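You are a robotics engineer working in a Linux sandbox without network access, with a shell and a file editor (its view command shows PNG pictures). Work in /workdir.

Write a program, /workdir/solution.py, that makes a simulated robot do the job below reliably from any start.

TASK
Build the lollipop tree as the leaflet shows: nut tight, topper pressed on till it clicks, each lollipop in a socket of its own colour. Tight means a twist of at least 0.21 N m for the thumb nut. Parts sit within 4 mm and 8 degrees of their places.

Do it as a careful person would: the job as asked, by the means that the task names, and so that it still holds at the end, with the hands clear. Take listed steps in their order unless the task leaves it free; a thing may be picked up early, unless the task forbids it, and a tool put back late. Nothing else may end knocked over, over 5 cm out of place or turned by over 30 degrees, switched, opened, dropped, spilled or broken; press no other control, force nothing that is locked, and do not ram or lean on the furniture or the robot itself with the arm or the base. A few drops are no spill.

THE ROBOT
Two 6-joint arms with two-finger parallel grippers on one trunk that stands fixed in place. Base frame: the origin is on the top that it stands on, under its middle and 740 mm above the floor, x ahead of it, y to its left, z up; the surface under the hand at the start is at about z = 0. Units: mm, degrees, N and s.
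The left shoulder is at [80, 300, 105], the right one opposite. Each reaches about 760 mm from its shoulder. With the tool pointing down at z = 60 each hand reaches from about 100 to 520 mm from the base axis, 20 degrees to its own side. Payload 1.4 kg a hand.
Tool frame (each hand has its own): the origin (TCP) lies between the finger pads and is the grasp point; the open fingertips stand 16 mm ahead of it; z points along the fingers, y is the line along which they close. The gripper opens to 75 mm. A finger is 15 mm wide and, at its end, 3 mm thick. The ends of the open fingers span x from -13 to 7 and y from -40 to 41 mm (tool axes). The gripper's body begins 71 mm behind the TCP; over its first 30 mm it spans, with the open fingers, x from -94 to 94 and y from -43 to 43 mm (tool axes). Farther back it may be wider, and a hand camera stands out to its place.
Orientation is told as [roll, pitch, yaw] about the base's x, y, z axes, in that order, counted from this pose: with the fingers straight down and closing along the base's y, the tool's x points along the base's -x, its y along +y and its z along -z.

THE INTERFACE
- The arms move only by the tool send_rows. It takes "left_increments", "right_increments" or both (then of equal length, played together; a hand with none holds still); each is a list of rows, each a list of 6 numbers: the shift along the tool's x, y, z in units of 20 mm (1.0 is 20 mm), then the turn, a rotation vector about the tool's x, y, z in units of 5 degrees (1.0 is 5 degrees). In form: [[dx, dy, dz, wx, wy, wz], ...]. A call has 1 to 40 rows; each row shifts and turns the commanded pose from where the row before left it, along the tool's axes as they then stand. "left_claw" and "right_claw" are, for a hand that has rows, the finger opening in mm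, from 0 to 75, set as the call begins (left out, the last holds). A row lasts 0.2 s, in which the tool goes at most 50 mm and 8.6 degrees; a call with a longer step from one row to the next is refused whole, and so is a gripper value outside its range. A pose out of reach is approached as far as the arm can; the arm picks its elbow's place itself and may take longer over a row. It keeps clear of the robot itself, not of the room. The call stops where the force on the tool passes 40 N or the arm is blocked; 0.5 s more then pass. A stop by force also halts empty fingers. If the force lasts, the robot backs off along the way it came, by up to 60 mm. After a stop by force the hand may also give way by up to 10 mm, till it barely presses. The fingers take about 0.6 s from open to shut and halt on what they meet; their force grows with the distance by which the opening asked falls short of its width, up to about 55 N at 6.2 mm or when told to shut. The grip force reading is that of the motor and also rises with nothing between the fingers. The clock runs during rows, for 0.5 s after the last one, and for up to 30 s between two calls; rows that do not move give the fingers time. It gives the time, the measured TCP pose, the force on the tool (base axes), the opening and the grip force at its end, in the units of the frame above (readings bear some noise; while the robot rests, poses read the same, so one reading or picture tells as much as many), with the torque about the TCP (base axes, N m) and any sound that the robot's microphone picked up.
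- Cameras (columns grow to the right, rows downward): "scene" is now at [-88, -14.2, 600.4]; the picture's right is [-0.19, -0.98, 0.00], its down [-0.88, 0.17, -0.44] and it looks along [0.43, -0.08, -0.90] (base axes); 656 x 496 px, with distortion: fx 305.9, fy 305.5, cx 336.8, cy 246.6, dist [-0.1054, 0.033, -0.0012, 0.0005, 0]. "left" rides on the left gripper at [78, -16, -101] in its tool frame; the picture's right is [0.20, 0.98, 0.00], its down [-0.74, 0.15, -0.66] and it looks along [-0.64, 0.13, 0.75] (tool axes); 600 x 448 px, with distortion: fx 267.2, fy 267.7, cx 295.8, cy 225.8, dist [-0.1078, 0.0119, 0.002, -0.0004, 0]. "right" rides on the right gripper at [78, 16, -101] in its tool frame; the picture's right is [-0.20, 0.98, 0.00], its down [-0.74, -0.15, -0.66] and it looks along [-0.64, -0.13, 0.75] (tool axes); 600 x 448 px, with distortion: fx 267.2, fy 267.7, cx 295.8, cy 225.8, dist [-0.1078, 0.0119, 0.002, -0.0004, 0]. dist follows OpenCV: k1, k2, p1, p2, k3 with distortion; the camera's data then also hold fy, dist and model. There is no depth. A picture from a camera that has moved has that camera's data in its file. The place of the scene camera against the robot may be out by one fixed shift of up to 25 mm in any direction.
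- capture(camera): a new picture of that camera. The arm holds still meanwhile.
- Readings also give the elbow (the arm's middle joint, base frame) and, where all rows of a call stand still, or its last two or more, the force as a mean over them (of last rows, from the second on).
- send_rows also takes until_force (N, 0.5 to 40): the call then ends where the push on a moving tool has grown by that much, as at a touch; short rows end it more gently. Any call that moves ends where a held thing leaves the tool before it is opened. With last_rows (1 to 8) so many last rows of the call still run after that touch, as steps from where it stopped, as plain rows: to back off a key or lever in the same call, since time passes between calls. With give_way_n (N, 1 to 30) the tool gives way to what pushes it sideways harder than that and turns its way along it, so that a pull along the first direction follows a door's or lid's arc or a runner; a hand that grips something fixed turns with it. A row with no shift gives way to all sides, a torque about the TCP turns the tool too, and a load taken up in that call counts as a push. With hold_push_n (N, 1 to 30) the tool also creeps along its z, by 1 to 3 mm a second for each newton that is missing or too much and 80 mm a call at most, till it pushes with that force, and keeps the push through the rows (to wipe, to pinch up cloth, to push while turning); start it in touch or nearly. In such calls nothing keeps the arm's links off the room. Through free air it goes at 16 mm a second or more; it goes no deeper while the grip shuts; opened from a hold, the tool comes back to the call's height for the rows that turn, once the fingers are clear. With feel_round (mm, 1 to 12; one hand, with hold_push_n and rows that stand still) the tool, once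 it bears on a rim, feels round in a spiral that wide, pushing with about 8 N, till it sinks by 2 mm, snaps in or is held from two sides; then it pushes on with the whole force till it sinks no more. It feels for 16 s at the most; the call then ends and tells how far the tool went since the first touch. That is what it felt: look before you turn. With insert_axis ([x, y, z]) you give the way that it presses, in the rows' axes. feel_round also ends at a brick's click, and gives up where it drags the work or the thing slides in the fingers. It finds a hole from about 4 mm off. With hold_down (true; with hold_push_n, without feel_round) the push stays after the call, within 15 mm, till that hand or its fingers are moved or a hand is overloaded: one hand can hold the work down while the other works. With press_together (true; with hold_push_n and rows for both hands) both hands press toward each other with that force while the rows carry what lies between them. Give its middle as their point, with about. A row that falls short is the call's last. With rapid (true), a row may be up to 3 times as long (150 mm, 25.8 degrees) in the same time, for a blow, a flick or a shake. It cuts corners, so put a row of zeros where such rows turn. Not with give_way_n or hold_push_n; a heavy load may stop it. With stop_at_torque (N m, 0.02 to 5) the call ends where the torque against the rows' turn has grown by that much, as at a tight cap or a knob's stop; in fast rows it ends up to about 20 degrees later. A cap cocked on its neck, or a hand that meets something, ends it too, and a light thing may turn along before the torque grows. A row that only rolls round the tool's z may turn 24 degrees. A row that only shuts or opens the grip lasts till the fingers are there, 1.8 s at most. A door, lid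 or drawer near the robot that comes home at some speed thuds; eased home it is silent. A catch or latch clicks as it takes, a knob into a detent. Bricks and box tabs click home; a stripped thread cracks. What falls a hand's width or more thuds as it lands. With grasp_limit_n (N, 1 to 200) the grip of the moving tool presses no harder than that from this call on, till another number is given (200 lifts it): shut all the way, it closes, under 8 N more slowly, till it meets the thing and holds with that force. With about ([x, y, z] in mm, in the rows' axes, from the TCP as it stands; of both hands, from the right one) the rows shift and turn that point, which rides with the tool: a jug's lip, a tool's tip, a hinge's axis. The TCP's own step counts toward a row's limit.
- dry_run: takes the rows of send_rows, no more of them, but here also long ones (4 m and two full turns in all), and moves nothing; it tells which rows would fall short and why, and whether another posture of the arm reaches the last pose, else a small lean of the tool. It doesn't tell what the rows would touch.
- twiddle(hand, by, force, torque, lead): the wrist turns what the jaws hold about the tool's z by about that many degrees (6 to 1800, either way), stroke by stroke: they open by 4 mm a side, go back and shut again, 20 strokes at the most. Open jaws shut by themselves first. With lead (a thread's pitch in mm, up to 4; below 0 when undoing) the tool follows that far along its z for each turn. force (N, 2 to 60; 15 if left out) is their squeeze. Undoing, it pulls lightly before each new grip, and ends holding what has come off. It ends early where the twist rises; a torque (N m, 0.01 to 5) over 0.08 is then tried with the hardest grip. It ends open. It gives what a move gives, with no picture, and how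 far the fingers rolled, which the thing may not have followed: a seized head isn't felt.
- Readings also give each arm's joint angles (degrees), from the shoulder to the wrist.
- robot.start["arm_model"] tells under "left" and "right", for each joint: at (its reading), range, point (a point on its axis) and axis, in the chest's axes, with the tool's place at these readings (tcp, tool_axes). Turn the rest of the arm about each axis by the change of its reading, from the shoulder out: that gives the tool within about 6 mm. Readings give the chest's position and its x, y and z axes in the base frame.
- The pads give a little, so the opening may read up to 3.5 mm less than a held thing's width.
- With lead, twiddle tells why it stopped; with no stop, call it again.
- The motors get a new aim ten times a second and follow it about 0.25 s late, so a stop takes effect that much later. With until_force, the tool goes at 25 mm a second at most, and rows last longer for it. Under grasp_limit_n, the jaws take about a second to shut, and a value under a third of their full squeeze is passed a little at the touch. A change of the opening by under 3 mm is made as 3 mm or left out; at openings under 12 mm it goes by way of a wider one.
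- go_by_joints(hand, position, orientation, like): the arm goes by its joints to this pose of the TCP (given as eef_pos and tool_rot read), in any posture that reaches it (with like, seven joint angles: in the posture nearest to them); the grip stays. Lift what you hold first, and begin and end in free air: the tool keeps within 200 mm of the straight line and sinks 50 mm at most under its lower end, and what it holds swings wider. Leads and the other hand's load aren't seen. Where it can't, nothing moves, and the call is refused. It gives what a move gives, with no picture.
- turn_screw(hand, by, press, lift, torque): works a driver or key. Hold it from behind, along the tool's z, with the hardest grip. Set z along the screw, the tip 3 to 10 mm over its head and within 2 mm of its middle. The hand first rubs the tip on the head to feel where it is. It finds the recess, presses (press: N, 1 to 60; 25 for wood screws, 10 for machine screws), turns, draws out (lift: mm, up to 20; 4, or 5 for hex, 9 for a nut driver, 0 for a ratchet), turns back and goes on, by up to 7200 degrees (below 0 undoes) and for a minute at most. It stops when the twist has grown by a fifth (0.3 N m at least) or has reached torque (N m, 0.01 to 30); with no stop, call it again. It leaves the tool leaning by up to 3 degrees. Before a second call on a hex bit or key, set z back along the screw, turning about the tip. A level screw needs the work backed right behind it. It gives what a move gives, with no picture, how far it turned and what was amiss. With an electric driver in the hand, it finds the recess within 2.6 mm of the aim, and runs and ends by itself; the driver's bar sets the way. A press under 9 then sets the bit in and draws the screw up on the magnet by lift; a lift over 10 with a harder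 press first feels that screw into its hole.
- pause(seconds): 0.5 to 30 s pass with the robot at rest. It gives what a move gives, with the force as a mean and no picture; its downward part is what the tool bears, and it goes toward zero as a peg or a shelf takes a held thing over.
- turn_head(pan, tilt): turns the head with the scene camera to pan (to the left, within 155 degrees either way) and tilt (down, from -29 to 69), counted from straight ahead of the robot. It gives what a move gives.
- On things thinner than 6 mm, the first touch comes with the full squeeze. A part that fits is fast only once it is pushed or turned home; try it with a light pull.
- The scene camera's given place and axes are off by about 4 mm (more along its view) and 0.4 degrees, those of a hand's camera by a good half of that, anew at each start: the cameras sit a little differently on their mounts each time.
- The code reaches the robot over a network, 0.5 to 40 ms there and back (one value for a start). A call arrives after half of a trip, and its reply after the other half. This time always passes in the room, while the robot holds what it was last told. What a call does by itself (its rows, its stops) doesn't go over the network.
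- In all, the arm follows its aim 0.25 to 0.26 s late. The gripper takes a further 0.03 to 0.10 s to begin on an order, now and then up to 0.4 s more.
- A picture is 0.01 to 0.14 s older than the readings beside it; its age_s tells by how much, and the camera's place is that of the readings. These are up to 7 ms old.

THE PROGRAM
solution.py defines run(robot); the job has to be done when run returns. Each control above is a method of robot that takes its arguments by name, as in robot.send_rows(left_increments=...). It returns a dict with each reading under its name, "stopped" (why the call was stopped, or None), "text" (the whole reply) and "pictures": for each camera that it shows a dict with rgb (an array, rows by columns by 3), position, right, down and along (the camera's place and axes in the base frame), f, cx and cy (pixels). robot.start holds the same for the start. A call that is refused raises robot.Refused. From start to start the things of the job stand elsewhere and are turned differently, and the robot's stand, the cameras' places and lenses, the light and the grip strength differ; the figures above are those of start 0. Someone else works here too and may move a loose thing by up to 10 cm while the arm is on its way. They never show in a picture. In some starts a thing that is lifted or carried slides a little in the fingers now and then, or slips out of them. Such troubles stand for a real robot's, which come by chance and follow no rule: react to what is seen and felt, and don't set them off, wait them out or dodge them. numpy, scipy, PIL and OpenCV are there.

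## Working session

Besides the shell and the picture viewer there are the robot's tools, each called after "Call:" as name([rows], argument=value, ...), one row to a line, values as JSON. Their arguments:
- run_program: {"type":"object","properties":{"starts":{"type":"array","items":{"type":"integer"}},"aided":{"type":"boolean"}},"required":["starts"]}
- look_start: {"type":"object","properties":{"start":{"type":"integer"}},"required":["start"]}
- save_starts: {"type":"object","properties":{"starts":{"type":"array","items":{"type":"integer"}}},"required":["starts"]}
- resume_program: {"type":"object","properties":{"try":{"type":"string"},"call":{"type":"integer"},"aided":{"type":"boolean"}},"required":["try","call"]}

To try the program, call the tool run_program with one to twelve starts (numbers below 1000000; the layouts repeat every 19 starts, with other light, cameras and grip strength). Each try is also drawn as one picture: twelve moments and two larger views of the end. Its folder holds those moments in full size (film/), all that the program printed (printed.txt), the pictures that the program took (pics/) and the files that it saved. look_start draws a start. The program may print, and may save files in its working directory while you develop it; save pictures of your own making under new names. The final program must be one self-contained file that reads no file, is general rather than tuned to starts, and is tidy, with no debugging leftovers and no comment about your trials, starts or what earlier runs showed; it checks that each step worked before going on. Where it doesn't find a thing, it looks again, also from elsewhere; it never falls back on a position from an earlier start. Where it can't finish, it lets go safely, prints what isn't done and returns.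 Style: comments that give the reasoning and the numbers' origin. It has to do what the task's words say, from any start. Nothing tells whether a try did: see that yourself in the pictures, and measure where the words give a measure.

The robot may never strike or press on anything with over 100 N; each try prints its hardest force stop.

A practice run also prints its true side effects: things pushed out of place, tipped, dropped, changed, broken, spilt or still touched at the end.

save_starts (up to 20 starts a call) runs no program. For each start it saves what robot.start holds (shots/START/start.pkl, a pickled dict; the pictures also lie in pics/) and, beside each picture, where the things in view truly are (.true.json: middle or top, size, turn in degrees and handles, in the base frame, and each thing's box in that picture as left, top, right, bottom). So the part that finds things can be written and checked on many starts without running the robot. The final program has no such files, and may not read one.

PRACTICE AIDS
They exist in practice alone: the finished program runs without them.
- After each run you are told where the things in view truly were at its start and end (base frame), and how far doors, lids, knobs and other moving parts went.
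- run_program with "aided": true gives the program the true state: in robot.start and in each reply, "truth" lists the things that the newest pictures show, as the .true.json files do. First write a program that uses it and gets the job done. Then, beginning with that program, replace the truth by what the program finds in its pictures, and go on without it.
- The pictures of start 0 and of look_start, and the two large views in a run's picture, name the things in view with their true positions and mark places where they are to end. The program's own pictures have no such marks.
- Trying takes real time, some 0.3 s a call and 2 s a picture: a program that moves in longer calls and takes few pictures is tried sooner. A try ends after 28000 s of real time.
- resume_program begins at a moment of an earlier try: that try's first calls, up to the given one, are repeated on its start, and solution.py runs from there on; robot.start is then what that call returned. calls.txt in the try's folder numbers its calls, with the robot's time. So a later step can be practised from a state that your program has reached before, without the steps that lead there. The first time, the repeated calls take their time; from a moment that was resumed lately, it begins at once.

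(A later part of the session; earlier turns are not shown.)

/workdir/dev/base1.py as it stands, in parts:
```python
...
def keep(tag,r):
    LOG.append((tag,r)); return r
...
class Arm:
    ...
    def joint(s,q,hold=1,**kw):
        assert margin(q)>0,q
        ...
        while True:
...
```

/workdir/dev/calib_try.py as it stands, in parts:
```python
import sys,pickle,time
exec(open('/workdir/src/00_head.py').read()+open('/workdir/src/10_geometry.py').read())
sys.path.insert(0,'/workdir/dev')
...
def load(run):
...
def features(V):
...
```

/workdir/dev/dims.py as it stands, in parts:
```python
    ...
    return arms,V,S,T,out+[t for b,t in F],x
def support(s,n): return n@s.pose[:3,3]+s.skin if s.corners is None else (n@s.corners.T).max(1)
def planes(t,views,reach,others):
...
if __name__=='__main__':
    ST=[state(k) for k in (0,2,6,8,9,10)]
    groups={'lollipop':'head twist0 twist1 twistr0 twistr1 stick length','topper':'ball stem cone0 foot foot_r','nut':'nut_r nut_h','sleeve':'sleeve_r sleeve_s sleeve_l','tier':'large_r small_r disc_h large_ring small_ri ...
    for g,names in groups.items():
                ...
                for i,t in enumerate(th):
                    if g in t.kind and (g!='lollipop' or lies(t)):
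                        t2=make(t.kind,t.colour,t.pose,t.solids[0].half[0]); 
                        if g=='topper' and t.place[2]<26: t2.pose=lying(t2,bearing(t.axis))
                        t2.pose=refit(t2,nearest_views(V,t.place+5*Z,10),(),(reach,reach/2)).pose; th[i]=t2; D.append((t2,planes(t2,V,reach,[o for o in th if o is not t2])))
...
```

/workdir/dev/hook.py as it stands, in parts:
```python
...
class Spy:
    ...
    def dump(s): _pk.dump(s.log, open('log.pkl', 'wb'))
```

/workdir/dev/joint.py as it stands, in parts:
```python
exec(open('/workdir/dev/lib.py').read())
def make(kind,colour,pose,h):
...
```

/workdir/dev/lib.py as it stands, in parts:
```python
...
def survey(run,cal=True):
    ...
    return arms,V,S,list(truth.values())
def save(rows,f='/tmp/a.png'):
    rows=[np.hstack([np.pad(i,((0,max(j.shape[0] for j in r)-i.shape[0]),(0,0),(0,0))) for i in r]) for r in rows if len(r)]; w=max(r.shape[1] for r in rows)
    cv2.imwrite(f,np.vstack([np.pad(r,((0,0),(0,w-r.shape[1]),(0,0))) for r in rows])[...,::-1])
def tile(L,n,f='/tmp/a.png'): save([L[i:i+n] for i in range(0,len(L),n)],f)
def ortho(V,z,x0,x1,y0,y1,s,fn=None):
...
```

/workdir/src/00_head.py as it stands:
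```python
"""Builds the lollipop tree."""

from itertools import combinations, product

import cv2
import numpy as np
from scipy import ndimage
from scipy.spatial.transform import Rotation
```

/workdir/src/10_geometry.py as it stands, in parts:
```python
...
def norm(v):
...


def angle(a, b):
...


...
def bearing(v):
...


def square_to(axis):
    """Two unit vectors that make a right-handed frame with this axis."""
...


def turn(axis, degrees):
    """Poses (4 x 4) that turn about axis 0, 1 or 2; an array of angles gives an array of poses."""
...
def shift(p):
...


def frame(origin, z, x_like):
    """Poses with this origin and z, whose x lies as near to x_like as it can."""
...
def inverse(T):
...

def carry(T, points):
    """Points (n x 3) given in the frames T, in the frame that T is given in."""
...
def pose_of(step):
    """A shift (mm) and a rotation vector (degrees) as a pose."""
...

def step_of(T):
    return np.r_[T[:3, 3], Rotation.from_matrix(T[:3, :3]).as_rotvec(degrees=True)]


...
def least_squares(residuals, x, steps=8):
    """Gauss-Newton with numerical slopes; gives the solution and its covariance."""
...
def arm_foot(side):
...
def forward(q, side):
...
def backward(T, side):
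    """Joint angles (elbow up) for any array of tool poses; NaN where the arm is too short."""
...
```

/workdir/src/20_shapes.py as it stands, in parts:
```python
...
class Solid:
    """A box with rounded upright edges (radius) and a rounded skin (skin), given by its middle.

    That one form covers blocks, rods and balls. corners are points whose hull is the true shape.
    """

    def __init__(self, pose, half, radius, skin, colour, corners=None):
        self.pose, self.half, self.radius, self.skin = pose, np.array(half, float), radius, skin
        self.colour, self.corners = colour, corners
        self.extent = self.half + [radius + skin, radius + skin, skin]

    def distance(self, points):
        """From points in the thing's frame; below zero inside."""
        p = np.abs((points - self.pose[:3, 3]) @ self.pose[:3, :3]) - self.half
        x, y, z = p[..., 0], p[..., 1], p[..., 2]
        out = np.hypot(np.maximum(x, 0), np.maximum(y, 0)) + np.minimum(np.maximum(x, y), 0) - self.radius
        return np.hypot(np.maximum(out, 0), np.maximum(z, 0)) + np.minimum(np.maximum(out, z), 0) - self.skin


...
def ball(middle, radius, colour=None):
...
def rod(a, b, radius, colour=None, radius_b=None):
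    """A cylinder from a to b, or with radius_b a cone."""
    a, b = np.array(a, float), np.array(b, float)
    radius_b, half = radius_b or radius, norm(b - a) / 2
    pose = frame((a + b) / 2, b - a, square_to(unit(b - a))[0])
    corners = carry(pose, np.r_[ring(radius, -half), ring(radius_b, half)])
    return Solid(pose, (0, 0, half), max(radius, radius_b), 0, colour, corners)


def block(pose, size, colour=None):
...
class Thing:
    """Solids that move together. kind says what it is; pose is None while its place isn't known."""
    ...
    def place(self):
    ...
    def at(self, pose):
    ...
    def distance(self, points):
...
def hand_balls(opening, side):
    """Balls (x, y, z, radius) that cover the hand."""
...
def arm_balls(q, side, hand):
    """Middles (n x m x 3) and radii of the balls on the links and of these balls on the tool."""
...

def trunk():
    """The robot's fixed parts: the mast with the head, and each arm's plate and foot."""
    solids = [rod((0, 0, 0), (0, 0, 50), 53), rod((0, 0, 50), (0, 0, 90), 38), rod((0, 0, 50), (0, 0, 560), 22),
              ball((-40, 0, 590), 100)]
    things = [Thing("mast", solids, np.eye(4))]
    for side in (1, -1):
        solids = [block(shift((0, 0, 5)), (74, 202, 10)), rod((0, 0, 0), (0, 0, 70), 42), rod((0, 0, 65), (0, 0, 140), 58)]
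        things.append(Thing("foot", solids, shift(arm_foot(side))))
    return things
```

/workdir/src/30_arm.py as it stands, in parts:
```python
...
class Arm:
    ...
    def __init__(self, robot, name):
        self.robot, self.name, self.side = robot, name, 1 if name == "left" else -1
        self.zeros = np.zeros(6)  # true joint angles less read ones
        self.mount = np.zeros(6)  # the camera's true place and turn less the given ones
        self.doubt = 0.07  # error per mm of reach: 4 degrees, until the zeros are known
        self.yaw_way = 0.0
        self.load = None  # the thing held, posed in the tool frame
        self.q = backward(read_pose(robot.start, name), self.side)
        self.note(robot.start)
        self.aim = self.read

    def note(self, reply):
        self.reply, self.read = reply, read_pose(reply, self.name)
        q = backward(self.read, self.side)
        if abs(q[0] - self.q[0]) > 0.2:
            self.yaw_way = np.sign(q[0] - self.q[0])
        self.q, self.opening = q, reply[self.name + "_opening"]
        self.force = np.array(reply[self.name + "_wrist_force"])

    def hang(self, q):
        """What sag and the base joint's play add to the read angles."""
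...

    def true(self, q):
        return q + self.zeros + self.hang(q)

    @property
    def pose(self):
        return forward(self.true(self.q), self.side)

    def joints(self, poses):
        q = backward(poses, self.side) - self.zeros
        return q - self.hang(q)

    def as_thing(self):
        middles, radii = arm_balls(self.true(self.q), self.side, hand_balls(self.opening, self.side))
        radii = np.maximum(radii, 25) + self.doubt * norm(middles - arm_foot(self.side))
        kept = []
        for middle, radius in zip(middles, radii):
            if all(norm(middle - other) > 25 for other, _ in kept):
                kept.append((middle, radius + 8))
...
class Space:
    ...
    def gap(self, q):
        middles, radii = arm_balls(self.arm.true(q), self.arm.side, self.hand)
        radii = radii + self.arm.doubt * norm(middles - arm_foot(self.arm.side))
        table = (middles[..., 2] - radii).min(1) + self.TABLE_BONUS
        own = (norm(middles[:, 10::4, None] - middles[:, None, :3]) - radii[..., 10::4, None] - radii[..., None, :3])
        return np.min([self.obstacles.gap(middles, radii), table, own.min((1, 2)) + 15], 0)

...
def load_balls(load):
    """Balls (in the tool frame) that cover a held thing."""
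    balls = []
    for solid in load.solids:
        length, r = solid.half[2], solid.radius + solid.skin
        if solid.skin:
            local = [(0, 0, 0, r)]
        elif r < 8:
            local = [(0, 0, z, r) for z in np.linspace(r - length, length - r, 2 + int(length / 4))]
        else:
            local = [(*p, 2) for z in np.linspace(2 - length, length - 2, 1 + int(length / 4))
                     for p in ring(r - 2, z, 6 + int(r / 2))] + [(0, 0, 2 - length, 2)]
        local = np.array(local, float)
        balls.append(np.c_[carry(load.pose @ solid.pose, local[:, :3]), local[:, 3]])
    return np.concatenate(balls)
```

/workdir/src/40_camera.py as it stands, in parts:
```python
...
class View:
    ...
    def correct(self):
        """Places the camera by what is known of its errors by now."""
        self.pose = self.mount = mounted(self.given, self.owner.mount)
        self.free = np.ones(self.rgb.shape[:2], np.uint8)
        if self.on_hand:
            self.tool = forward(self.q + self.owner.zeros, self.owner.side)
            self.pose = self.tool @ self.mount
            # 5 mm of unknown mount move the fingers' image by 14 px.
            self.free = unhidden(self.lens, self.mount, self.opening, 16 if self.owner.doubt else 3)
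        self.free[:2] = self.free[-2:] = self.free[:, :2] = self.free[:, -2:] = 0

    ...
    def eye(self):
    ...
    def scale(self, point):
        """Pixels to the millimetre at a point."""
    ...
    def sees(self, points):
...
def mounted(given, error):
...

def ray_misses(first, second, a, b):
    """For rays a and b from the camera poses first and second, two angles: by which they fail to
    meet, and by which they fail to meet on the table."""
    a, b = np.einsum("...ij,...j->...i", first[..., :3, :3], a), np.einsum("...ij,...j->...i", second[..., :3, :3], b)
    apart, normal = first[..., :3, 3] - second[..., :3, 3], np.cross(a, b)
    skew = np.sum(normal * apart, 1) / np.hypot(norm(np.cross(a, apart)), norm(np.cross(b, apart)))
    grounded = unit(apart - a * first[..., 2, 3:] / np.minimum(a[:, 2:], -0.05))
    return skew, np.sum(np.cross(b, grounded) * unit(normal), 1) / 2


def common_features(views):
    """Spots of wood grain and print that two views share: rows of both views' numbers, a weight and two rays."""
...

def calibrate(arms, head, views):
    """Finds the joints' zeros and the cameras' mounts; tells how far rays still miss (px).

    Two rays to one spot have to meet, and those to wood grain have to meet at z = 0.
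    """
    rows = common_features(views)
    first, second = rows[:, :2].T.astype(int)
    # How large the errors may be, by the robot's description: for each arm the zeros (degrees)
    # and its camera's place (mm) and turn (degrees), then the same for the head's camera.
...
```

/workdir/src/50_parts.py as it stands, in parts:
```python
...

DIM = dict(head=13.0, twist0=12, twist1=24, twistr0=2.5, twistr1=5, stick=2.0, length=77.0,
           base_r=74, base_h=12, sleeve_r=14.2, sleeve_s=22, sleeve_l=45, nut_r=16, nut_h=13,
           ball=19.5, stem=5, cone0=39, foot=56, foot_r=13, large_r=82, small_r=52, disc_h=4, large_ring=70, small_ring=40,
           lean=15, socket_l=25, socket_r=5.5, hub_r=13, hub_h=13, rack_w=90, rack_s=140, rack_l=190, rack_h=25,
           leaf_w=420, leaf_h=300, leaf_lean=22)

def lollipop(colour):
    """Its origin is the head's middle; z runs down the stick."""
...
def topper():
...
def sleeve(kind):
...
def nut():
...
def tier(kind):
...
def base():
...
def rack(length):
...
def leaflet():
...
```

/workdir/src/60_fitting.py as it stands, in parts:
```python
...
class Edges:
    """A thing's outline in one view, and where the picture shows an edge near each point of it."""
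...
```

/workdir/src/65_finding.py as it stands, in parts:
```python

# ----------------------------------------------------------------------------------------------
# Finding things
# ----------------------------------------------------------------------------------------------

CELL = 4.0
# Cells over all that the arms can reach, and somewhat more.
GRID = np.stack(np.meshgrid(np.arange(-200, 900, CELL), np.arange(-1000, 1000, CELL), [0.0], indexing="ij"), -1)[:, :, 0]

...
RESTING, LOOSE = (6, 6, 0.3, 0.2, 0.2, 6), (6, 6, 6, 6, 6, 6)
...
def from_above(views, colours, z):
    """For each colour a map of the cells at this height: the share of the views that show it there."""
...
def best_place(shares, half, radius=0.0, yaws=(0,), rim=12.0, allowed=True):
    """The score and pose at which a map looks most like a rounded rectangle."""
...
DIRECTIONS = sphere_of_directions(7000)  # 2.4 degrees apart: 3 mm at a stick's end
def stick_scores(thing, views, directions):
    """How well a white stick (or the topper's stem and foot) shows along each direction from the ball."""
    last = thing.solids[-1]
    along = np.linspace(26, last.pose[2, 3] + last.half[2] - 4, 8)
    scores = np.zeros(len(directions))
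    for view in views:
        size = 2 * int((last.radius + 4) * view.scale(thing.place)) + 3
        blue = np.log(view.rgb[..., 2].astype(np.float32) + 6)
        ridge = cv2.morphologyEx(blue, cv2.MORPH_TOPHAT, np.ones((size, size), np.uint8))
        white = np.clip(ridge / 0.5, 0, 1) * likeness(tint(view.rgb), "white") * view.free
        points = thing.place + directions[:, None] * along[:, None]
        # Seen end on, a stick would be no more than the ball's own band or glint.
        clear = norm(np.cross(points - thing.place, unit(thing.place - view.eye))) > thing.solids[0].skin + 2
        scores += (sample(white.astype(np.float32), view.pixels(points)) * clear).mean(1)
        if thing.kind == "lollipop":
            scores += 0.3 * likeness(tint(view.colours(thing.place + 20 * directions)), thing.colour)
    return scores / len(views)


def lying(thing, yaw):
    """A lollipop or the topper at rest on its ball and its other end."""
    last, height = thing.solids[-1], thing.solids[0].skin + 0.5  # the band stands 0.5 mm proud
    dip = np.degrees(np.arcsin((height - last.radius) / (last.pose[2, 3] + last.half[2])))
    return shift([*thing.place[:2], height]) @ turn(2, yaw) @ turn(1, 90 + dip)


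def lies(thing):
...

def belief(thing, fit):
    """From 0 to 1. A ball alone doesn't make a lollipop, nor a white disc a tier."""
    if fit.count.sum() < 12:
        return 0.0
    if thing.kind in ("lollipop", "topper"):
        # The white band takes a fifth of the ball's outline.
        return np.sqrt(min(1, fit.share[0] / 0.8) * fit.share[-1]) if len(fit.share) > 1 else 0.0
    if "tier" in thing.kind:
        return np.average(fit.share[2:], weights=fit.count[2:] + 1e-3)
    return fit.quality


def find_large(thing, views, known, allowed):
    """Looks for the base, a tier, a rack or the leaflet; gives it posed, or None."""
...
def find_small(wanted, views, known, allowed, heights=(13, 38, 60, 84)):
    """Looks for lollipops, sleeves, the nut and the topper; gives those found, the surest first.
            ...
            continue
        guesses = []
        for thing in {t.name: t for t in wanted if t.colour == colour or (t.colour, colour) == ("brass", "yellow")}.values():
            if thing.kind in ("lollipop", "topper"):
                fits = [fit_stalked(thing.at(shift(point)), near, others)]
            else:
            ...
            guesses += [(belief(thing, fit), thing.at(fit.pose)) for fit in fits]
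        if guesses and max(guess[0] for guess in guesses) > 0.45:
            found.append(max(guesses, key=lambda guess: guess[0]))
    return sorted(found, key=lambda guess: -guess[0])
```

View /workdir/start0/pics/000_scene.png

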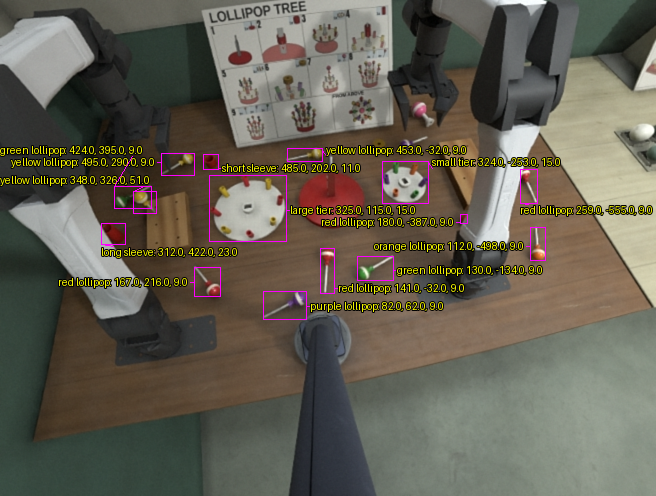

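```bash
cd /workdir; cp -r src /tmp/src_bak1; python - <<'E'
import re
def sub(f,a,b,n=1):
    s=open(f).read(); assert a in s,(f,a); open(f,'w').write(s.replace(a,b) if n==0 else s.replace(a,b,n))
# shapes: cones
sub('src/20_shapes.py','''    That one form covers blocks, rods and balls. corners are points whose hull is the true shape.
    """

    def __init__(self, pose, half, radius, skin, colour, corners=None):
        self.pose, self.half, self.radius, self.skin = pose, np.array(half, float), radius, skin
        self.colour, self.corners = colour, corners
        self.extent = self.half + [radius + skin, radius + skin, skin]
''','''    That one form covers blocks, rods and balls, and with a radius that grows by flare toward its
    top, cones. corners are points whose hull is the shape.
    """

    def __init__(self, pose, half, radius, skin, colour, corners=None, flare=0.0):
        self.pose, self.half, self.radius, self.skin = pose, np.array(half, float), radius, skin
        self.colour, self.corners, self.flare = colour, corners, flare
        self.extent = self.half + skin + (radius + abs(flare)) * (X + Y)
''')
sub('src/20_shapes.py','''        p = np.abs((points - self.pose[:3, 3]) @ self.pose[:3, :3]) - self.half
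        x, y, z = p[..., 0], p[..., 1], p[..., 2]
        out = np.hypot(np.maximum(x, 0), np.maximum(y, 0)) + np.minimum(np.maximum(x, y), 0) - self.radius
''','''        local = (points - self.pose[:3, 3]) @ self.pose[:3, :3]
        x, y, z = np.moveaxis(np.abs(local) - self.half, -1, 0)
        out = np.hypot(np.maximum(x, 0), np.maximum(y, 0)) + np.minimum(np.maximum(x, y), 0) - self.radius
        if self.flare:
            out = out - self.flare * np.clip(local[..., 2] / self.half[2], -1, 1)
''')
sub('src/20_shapes.py','return Solid(pose, (0, 0, half), max(radius, radius_b), 0, colour, corners)','return Solid(pose, (0, 0, half), (radius + radius_b) / 2, 0, colour, corners, (radius_b - radius) / 2)')
s=open('src/20_shapes.py').read()
s=s[:s.index('def trunk():')]+'''def mast():
    """The post between the arms, with the head on it."""
    return Thing("mast", [rod((0, 0, 0), (0, 0, 50), 53), rod((0, 0, 50), (0, 0, 90), 38),
                          rod((0, 0, 50), (0, 0, 560), 22), ball((-40, 0, 590), 100)], np.eye(4))


def pedestal(place):
    """An arm's plate and first joint."""
    return Thing("pedestal", [block(shift((0, 0, 5)), (74, 202, 10)), rod((0, 0, 0), (0, 0, 70), 42),
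                              rod((0, 0, 65), (0, 0, 140), 58)], shift(place))
'''
open('src/20_shapes.py','w').write(s)
f='src/30_arm.py'
sub(f,'''        self.zeros = np.zeros(6)  # true joint angles less read ones
        self.mount = np.zeros(6)  # the camera's true place and turn less the given ones
        self.doubt = 0.07  # error per mm of reach: 4 degrees, until the zeros are known
''','''        self.correct(np.zeros(17))
        self.doubt = 0.07  # error per mm of reach: 4 degrees, until the errors are known
''')
sub(f,'''    def note(self, reply):''','''    def correct(self, errors):
        """Takes the truth less what is given: for the joints, the camera's pose, the foot's place and lean."""
        self.zeros, self.mount = errors[:6], errors[6:12]
        self.stand = shift(arm_foot(self.side)) @ pose_of(np.r_[errors[12:], 0]) @ shift(-arm_foot(self.side))
        self.foot = arm_foot(self.side) + errors[12:15] * [1, 1, 0]

    def note(self, reply):''')
sub(f,'''    def true(self, q):
        return q + self.zeros + self.hang(q)

    @property
    def pose(self):
        return forward(self.true(self.q), self.side)

    def joints(self, poses):
        q = backward(poses, self.side) - self.zeros
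        return q - self.hang(q)

    def as_thing(self):
        middles, radii = arm_balls(self.true(self.q), self.side, hand_balls(self.opening, self.side))
        radii = np.maximum(radii, 25) + self.doubt * norm(middles - arm_foot(self.side))
        kept = []
        for middle, radius in zip(middles, radii):
''','''    def tool(self, q):
        return self.stand @ forward(q + self.zeros + self.hang(q), self.side)

    @property
    def pose(self):
        return self.tool(self.q)

    def joints(self, poses):
        q = backward(inverse(self.stand) @ poses, self.side) - self.zeros
        return q - self.hang(q)

    def balls(self, q, hand):
        middles, radii = arm_balls(q + self.zeros + self.hang(q), self.side, hand)
        return carry(self.stand, middles), radii + self.doubt * norm(middles - self.foot)

    def as_thing(self):
        middles, radii = self.balls(self.q, hand_balls(self.opening, self.side))
        kept = []
        for middle, radius in zip(middles, np.maximum(radii, 25)):
''')
sub(f,'''        middles, radii = arm_balls(self.arm.true(q), self.arm.side, self.hand)
        radii = radii + self.arm.doubt * norm(middles - arm_foot(self.arm.side))
''','''        middles, radii = self.arm.balls(q, self.hand)
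''')
sub(f,'length, r = solid.half[2], solid.radius + solid.skin','length, r = solid.half[2], solid.extent[0]')
f='src/40_camera.py'
sub(f,'self.tool = forward(self.q + self.owner.zeros, self.owner.side)','self.tool = self.owner.stand @ forward(self.q + self.owner.zeros, self.owner.side)')
s=open(f).read()
i=s.index('def ray_misses'); j=s.index('def calibrate')
feat=s[i:j]
open(f,'w').write(s[:i].rstrip()+'\n')
open('src/68_calibration.py','w').write('''

# ----------------------------------------------------------------------------------------------
# Finding the robot's own errors
# ----------------------------------------------------------------------------------------------

'''+feat+'''class Calibration:
    """The errors of both arms and of the three cameras, as a set of views tells them."""

    # How large they may be, by the robot's description. For each arm: the joints' zeros (degrees),
    # its camera's place (mm) and turn (degrees), its foot's place and lean; then the head's camera.
    SPREAD = np.array(([2.5] * 6 + [2.5] * 3 + [0.3] * 3 + [8, 8, 3, 0.3, 0.6]) * 2 + [15] * 3 + [0.4] * 3)

    def __init__(self, arms, head, views):
        self.arms, self.head, self.views = arms, head, list(views)
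        self.x, self.features = np.zeros(len(self.SPREAD)), common_features(views)

    def cameras(self, x):
        """The poses of all views under these errors, which the arms and the head keep."""
        errors, given = x * self.SPREAD, np.array([view.given for view in self.views])
        self.head.mount = errors[-6:]
        poses = mounted(given, self.head.mount)
        for arm, own in zip(self.arms, np.split(errors[:-6], 2)):
            arm.correct(own)
            mine = [view.owner is arm for view in self.views]
            q = np.array([view.q for view in self.views if view.owner is arm])
            poses[mine] = arm.stand @ forward(q + arm.zeros, arm.side) @ mounted(given[mine], arm.mount)
        return poses

    def spot_misses(self, cameras):
        """Two rays to one spot have to meet, and those to wood grain have to meet at z = 0 (px)."""
        first, second = cameras[self.features[:, :2].T.astype(int)]
        misses = ray_misses(first, second, self.features[:, 3:6], self.features[:, 6:])
        return np.concatenate(misses) * self.views[0].lens.focus[0]

    def spot_weights(self, tolerance):
        skew, height = np.split(self.spot_misses(self.cameras(self.x)) / tolerance, 2)
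        trust = self.features[:, 2] / np.sqrt(1 + skew**2) / tolerance
        return np.r_[trust, trust / (1 + height**2) * (tolerance < 3)]

    def apply(self):
        self.cameras(self.x)
        for arm in self.arms:
            arm.doubt = 0.0
        for view in self.views:
            view.correct()

    def by_spots(self):
        """A first answer, which needs no knowledge of the things; tells how far rays still miss (px)."""
        for tolerance in (20, 10, 5, 2.5, 1.5, 1, 1, 0.7, 0.7):  # px; false matches fade out as it shrinks
            weights = self.spot_weights(tolerance)
            self.x, _ = least_squares(lambda x: np.r_[weights * self.spot_misses(self.cameras(x)), x], self.x, 1)
        self.apply()
        return np.median(np.abs(self.spot_misses(self.cameras(self.x))[:len(self.features)]))

    def by_things(self, things, reaches):
        """Moves the errors and the things together till all outlines meet; tells how far they miss (px)."""
        n = len(self.x)
        for reach in reaches:
            seen = [(k, i, Edges(thing, view, reach, ())) for k, thing in enumerate(things)
                    for i, view in enumerate(self.views) if view.sees(thing.place) and view.scale(thing.place) > 0.38]
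            rows = np.concatenate([
                np.c_[np.tile([k, i, reach * e.view.scale(things[k].place)], (len(e.points), 1)),
                      e.strength * min(1, 4 / np.sqrt(e.strength.sum())), e.points, e.pixels, e.normal][e.strength > 0.2]
                for k, i, e in seen if e.strength.sum() > 5])
            which, where = rows[:, :2].T.astype(int)
            wide, weight, points, pixels, normals = rows[:, 2], rows[:, 3], rows[:, 4:7], rows[:, 7:9], rows[:, 9:]
            lenses = {view.owner: view.lens for view in self.views}
            shown_by = [np.array([view.owner is owner for view in self.views])[where] for owner in lenses]
            free = np.array([(30, 30, 0.1, 0.1, 0.1, 30) if rests(thing) else [30] * 6 for thing in things])
            starts = [laid_flat(thing) if rests(thing) else thing.pose for thing in things]

            def posed(y):
                return np.array([mounted_about(pose, step) for pose, step in zip(starts, y * free)])

            def misses(cameras, poses):
                local, found = carry((inverse(cameras)[:, None] @ poses)[where, which], points[:, None])[:, 0], pixels.copy()
                for lens, mine in zip(lenses.values(), shown_by):
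                    found[mine] = lens.pixels(local[mine])
                return np.r_[np.sum((found - pixels) * normals, 1), self.spot_misses(cameras)]

            y = np.zeros((len(things), 6))
            for narrowing in (0.6, 0.3):
                cameras, poses, tolerance = self.cameras(self.x), posed(y), np.maximum(0.5, wide * narrowing)
                r = misses(cameras, poses)
                trust = np.r_[weight / np.hypot(tolerance, r[:len(rows)]), self.spot_weights(max(0.7, reach / 3))]
                J = np.zeros((len(r), n + y.size), np.float32)
                for j in range(n):
                    J[:, j] = (misses(self.cameras(self.x + 1e-3 * np.eye(n)[j]), poses) - r) / 1e-3 * trust
                for j in range(6):  # a point hangs on one thing alone, so all things can be nudged at once
                    slope = (misses(cameras, posed(y + 1e-4 * np.eye(6)[j])) - r) / 1e-4 * trust
                    J[np.arange(len(rows)), n + 6 * which + j] = slope[:len(rows)]
                J = csr_matrix(J).astype(float)
                change = np.linalg.solve((J.T @ J).toarray() + np.eye(n + y.size), J.T @ (trust * r) + np.r_[self.x, y.ravel()])
                self.x, y = self.x - change[:n], y - change[n:].reshape(-1, 6)
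            for thing, pose in zip(things, posed(y)):
                thing.pose = pose
            self.apply()
        return np.median(np.abs(misses(self.cameras(self.x), posed(y))[:len(rows)]))
''')
sub('src/00_head.py','from scipy import ndimage\n','from scipy import ndimage\nfrom scipy.sparse import csr_matrix\n')
sub('src/10_geometry.py','def step_of(T):','''def mounted_about(T, step):
    """A pose shifted along the base's axes and turned about them, through its own origin."""
    return shift(T[:3, 3]) @ pose_of(step) @ shift(-T[:3, 3]) @ T


def step_of(T):''')
f='src/65_finding.py'
s=open(f).read()
i=s.index('def lying('); j=s.index('def belief')
s=s[:i]+'''def laid_flat(thing):
    """The pose in which a thing would rest on the table, with its place and heading as they are."""
    if thing.kind not in STALKED:
        return shift(thing.place * [1, 1, 0]) @ turn(2, bearing(thing.pose[:3, 0]))
    # It lies on the band round its ball, which stands 0.5 mm proud, and on its other end.
    last, height = thing.solids[-1], thing.solids[0].skin + 0.5
    dip = np.degrees(np.arcsin((height - last.radius - last.flare) / length_of(thing)))
    return shift([*thing.place[:2], height]) @ turn(2, bearing(thing.axis)) @ turn(1, 90 + dip)


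def rests(thing):
    flat = laid_flat(thing)
    return abs(flat[2, 3] - thing.place[2]) < 4 and angle(flat[:3, 2], thing.axis) < 5


def fit_stalked(thing, views, others):
    """Fits a lollipop or the topper, of which only the ball's place is roughly known."""
    radius = thing.solids[0].skin
    low = thing.place[2] < radius + 7
    alone = Thing("ball", thing.solids[:1], shift([*thing.place[:2], radius + 0.5]) if low else thing.pose)
    fit = Fit(alone, views, (6, 6, 1 if low else 12, 1, 1, 1), (6, 2), others)
    if fit.quality < 0.2:
        return fit
    thing = thing.at(fit.pose)
    tip = thing.place[2] + DIRECTIONS[:, 2] * length_of(thing) - thing.solids[-1].extent[0] * (thing.place[2] < 40)
    directions, tip = DIRECTIONS[(tip > -4) & (tip < 50)], tip[(tip > -4) & (tip < 50)]
    axis = directions[(stick_scores(thing, views, directions) + 0.05 * (tip < 3)).argmax()]
    # The white band halves the ball, and the half that was found may be either.
    fits = [refit(thing.at(frame(thing.place + axis * along * radius, axis, square_to(axis)[0])), views, others, (3.5, 1.5))
            for along in (0, -0.7, 0.7)]
    return max(fits, key=lambda fit: belief(thing, fit))


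def refit(thing, views, others, reaches=(5, 2.5, 1.2)):
    """Fits a thing from near its pose, held to the table if it rests on that."""
    if not rests(thing):
        fit = Fit(thing, views, (4, 4, 2, 3, 3, 5), reaches, others)
        if not rests(thing.at(fit.pose)):
            return fit
        thing = thing.at(fit.pose)
    return Fit(thing.at(laid_flat(thing)), views, RESTING, reaches, others)


'''+s[j:]
s=s.replace('thing.kind in ("lollipop", "topper")','thing.kind in STALKED')
s=s.replace('along = np.linspace(26, last.pose[2, 3] + last.half[2] - 4, 8)','along = np.linspace(26, length_of(thing) - 4, 8)')
s=s.replace('''        if guesses and max(guess[0] for guess in guesses) > 0.45:
            found.append(max(guesses, key=lambda guess: guess[0]))
''','''        guesses = [guess for guess in guesses if guess[0] > 0.45 and all(
            other.distance(middle_of(guess[1])) > 3 for other in others if other.kind != "rack")]
        if guesses:
            found.append(max(guesses, key=lambda guess: guess[0]))
''')
open(f,'w').write(s)
s=open('src/50_parts.py').read()
s=s.replace("head=13.0, twist0=12, twist1=24, twistr0=2.5, twistr1=5, stick=2.0, length=77.0","head=12.7, twist0=12, twist1=22.5, twistr0=2.5, twistr1=5.2, stick=1.9, length=77.5").replace("cone0=39, foot=56","cone0=37, foot=53")
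s+='''

STALKED = ("lollipop", "topper")


def length_of(thing):
    """From the ball's middle to the other end."""
    return thing.solids[-1].pose[2, 3] + thing.solids[-1].half[2]


def middle_of(thing):
    """The middle of its main body."""
    return (thing.pose @ thing.solids[0].pose)[:3, 3]
'''
open('src/50_parts.py','w').write(s)
s=open('dev/lib.py').read()
i=s.index('    if cal:'); j=s.index('def save(')
s=s[:i]+'''    return arms,head,V,S,list(truth.values())
def centre(t): return t.place+t.axis*{'lollipop':32.4,'short sleeve':11,'long sleeve':22.5,'large tier':15,'small tier':15}.get(t.kind,0)
def versus(things,T):
    E=[]
    for t in things:
        c=[np.array(u['centre'])-centre(t) for u in T if u['name']==t.name]
        if c and min(norm(np.array(c)))<25: E.append(np.r_[centre(t),-min(c,key=norm)])
    return np.array(E)
def rigid(E):
    A=np.c_[np.r_[np.c_[np.ones(len(E)),np.zeros(len(E)),-E[:,1],E[:,0]],np.c_[np.zeros(len(E)),np.ones(len(E)),E[:,0],E[:,1]]]]; b=np.r_[E[:,3],E[:,4]]; w=np.ones(len(b))
    for _ in range(5): s=np.linalg.lstsq(A*w[:,None],b*w,rcond=None)[0]; w=1/np.sqrt(1+(A@s-b)**2)
    return s*[1,1,57.3,1000],np.median(abs(A@s-b))
def make(kind,colour,pose,h):
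    t={'lollipop':lambda:lollipop(colour),'topper':topper,'nut':nut,'base':base,'leaflet':leaflet,'rack':lambda:rack(2*h)}.get(kind,lambda:(tier if 'tier' in kind else sleeve)(kind))()
    return t.at(pose)
'''+s[j:]
open('dev/lib.py','w').write(s)
E
mkdir -p dev/old; mv dev/{ba2,ba3,ba_sift,base0,base1,calib_try,geo,kin,ortho,joint,joint2}.py dev/old/
cat > dev/det.py <<'E'
exec(open('/workdir/dev/lib.py').read())
def detect(W,arms):
    sc,tp=best_place(from_above(W,['wood'],0)[0],(417,620),yaws=range(-6,7,2),rim=40)
    allowed=(np.abs(carry(inverse(tp),GRID)[...,:2])<[417,620]).all(-1)
    known=[mast()]+[pedestal(a.foot) for a in arms]; out=[]
    for th in (base(),leaflet(),tier('large tier'),tier('small tier'),rack(190),rack(140)):
        r=find_large(th,W,known,allowed)
        if r is None: print('no',th.name,end=' '); continue
        known.append(r); out.append(r)
        if r.kind=='leaflet': p=carry(inverse(r.pose),GRID); allowed=allowed&~((p[...,0]>-8)&(abs(p[...,1])<210))
    F=find_small([lollipop(c) for c in('red','yellow','green','purple','orange')]+[topper(),nut(),sleeve('short sleeve'),sleeve('long sleeve')],W,known,allowed)
    return tp,out,F
if __name__=='__main__':
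  for k in map(int,sys.argv[1:]):
    arms,head,V,S,T=survey(f'006_start{k}'); t=time.time(); C=Calibration(arms,head,V+S); m0=C.by_spots(); t1=time.time()
    tp,out,F=detect(V+S,arms); t2=time.time(); th=[o for o in out if o.kind not in('leaflet','rack')]+[t for b,t in F if b>.55]
    m=C.by_things(th,(8,5,3,2,1.5)); t3=time.time(); n0=len(F); tp,out,F=detect(V+S,arms); th=out+[t for b,t in F]
    s,mm=rigid(versus(th,T)); e=C.x*C.SPREAD
    print(k,np.diff([t,t1,t2,t3]).round(0),m0.round(2),m.round(2),s.round(1),mm.round(2),e[12:17].round(1),e[29:34].round(1),[(o.place[:2]-out[0].place[:2]).round().tolist() for o in out if o.kind=='leaflet'],n0,len(F),' '.join(f"{t.name[:4]}:{b:.2f}" for b,t in F[-5:]))
    pickle.dump((C.x,[(t.kind,t.colour,t.pose,t.solids[0].half[0]) for t in th]),open(f'/tmp/st{k}.pkl','wb'))
E
(python dev/det.py 0 1 2 3 4 5 > /tmp/o1 2>&1 & python dev/det.py 6 7 8 9 10 11 > /tmp/o2 2>&1; wait); cat /tmp/o1 /tmp/o2
```

```text
0 [ 7. 10.  4.] 0.22 0.25 [-3.1 -0.1  0.4 -0.4] 0.3 [ 1.2 -1.9 -3.   0.1 -0.5] [ 0.5  0.6 -4.2  0.  -0.3] [[214.0, 2.0]] 17 18 yell:0.86 yell:0.84 gree:0.82 yell:0.79 oran:0.78
no leaflet no small tier no rack 1 [ 9. 13.  3.] 0.16 0.26 [-4.7 -0.6 -0.8 -0.2] 0.28 [10.   0.7 -4.   0.2 -0.5] [-9.4  0.5 -1.8  0.1 -0.5] [[218.0, 56.0]] 9 18 oran:0.83 purp:0.81 nut:0.75 long:0.74 topp:0.68
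2 [ 6. 11.  4.] 0.22 0.23 [-6.4 -1.3  0.1 -0.4] 0.31 [ 1.4  1.2 -1.9  0.  -1.8] [ 0.4 -3.  -5.7  0.1 -0.8] [[193.0, 23.0]] 18 18 yell:0.87 purp:0.85 gree:0.85 long:0.81 topp:0.66
3 [ 6. 11.  4.] 0.19 0.28 [-7.1 -1.3  0.2  0.7] 0.21 [-12.6   4.6  -2.2   0.3  -0.6] [12.4 -4.4 -5.8 -0.1 -1. ] [[211.0, 14.0]] 16 18 shor:0.84 oran:0.84 gree:0.82 topp:0.82 red :0.75
no leaflet no rack 4 [11. 11.  3.] 0.2 0.29 [-5.5 -4.7  0.   0.1] 0.36 [-5.1 -1.8 -2.9  0.1 -0.5] [ 5.2  2.  -2.3  0.3 -1. ] [[213.0, 0.0]] 7 18 long:0.81 shor:0.78 yell:0.78 red :0.76 topp:0.76
no rack no rack 5 [ 7. 10.  4.] 0.17 0.25 [-4.8 -0.7  0.2  1.1] 0.25 [ 1.2  3.7 -4.7  0.1 -1. ] [-1.7 -2.5 -2.5 -0.1 -0.7] [[199.0, -19.0]] 17 18 yell:0.82 oran:0.82 topp:0.77 yell:0.76 nut:0.69
no rack no rack 6 [ 7. 11.  4.] 0.22 0.25 [-11.1  -1.6   1.5   0.5] 0.23 [-6.3 -0.3 -4.4 -0.4 -1.3] [ 9.5  3.5 -1.9 -0.3 -0.2] [[215.0, 5.0]] 17 18 oran:0.81 yell:0.81 yell:0.78 red :0.71 gree:0.68
no rack 7 [ 7. 12.  3.] 0.22 0.28 [-2.5  0.2  0.6  0.8] 0.25 [-3.  -0.8 -2.7  0.  -1.3] [ 4.5  2.5 -2.1  0.1 -1. ] [[216.0, 4.0]] 11 18 oran:0.86 gree:0.86 red :0.85 long:0.81 topp:0.60
no rack no rack 8 [ 8. 11.  3.] 0.18 0.25 [-5.3  0.   0.3 -1. ] 0.21 [11.2 -1.7 -4.9  0.3 -1.5] [-8.6  0.  -3.   0.  -0.6] [[215.0, 1.0]] 12 18 oran:0.86 gree:0.85 oran:0.84 yell:0.84 topp:0.74
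no rack no rack 9 [ 8. 12.  3.] 0.19 0.26 [2.  0.5 0.9 0.2] 0.19 [-6.1 -1.3  0.2 -0.  -1.3] [ 6.9 -0.7 -1.4  0.  -0.3] [[214.0, 3.0]] 10 18 yell:0.86 yell:0.85 yell:0.85 shor:0.83 topp:0.58
10 [ 9. 12.  3.] 0.19 0.28 [-7.6  0.2  0.4  0.7] 0.3 [-3.2  1.9 -2.5 -0.  -1.1] [ 6.5  0.1 -2.4 -0.1 -0.9] [[215.0, 3.0]] 10 18 purp:0.85 gree:0.84 topp:0.83 red :0.83 oran:0.78
no rack 11 [ 5. 12.  3.] 0.22 0.32 [-8.  -0.4  0.6 -0.2] 0.25 [ 1.5  0.8 -2.9  0.3 -0.3] [-0.  -0.9 -3.9  0.1 -1.1] [[214.0, 2.0]] 8 18 gree:0.83 red :0.82 purp:0.78 gree:0.77 topp:0.67
```

```bash
cd /workdir; cat >> dev/lib.py <<'E'
def state(k):
    arms,head,V,S,T=survey(f'006_start{k}'); C=Calibration.__new__(Calibration); C.arms,C.head,C.views=arms,head,V+S
    C.x,th=pickle.load(open(f'/tmp/st{k}.pkl','rb')); C.apply()
    return arms,V,S,T,[make(*t) for t in th],C
E
python - <<'E'
s=open('/workdir/dev/dims.py').read()
s="exec(open('/workdir/dev/lib.py').read())\nfrom scipy.optimize import least_squares as lsq\n"+s[s.index('def support'):]
s=s.replace("ST=[state(k) for k in (0,2,6,8,9,10)]","ST=[state(k) for k in (0,2,3,4,6,8,9,10)]").replace("(g!='lollipop' or lies(t))","(g!='lollipop' or rests(t))").replace("t2.pose=lying(t2,bearing(t.axis))","t2.pose=laid_flat(t2)").replace("'head twist0 twist1 twistr0 twistr1 stick length'","'head twist1 twistr1 stick length'")
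open('/workdir/dev/dims.py','w').write(s)
E
time python dev/dims.py
```

```text
lollipop 109 11815 0.19 {'head': 12.6, 'twist1': 22.3, 'twistr1': 5.3, 'stick': 1.9, 'length': 77.2}
topper 8 831 0.31 {'ball': 19.5, 'stem': 4.8, 'cone0': 33.5, 'foot': 52.1, 'foot_r': 12.5}
nut 8 190 0.16 {'nut_r': 15.8, 'nut_h': 13.1}
sleeve 16 799 0.2 {'sleeve_r': 13.8, 'sleeve_s': 22.7, 'sleeve_l': 45.4}
tier 16 6897 0.26 {'large_r': 82.1, 'small_r': 52.0, 'disc_h': 3.0, 'large_ring': 69.8, 'small_ring': 39.6, 'lean': 17.3, 'socket_l': 25.2, 'socket_r': 5.9}
base 8 476 0.17 {'base_r': 74.5, 'base_h': 10.7}
rack 15 3983 0.24 {'rack_w': 89.8, 'rack_s': 143.9, 'rack_l': 191.9, 'rack_h': 24.8}
leaflet 8 844 0.34 {'leaf_w': 420.2, 'leaf_h': 291.5, 'leaf_lean': 22.4}
real	0m55.399s
user	1m0.377s
sys	0m0.132s
```

```bash
cd /workdir; sed -i 's/^DIM = dict(.*/DIM = dict(head=12.6, twist0=12, twist1=22.3, twistr0=2.5, twistr1=5.3, stick=1.9, length=77.2,/; s/^           base_r=74.*/           base_r=74.6, base_h=11, sleeve_r=14, sleeve_s=22.5, sleeve_l=45.3, nut_r=15.9, nut_h=13,/; s/^           ball=19.5.*/           ball=19.5, stem=4.8, cone0=34, foot=52, foot_r=12.6, large_r=82, small_r=52, disc_h=3.5, large_ring=70, small_ring=40,/; s/^           lean=15.*/           lean=16, socket_l=25, socket_r=5.9, hub_r=13, hub_h=13, rack_w=90, rack_s=144, rack_l=192, rack_h=25,/; s/leaf_h=300, leaf_lean=22/leaf_h=292, leaf_lean=22.4/' src/50_parts.py
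cat > /tmp/v.py <<'E'
exec(open('/workdir/dev/lib.py').read())
rows=[]
for k in (5,6):
    arms,V,S,T,th,C=state(k); W=V+S
    a=from_above(W,['pine'],25)[0]; w=from_above(W,['white'],0)[0]
    o=ortho(W,25,-100,750,-700,700,.4).astype(np.uint8)
    def f(m): return cv2.resize(cv2.cvtColor((np.clip(m[25:238,75:425][::-1,::-1],0,1)*255).astype(np.uint8),cv2.COLOR_GRAY2RGB),o.shape[1::-1])
    rows.append([o,f(a),f(w)])
save(rows)
E
python /tmp/v.py
```

```text
(no output)
```

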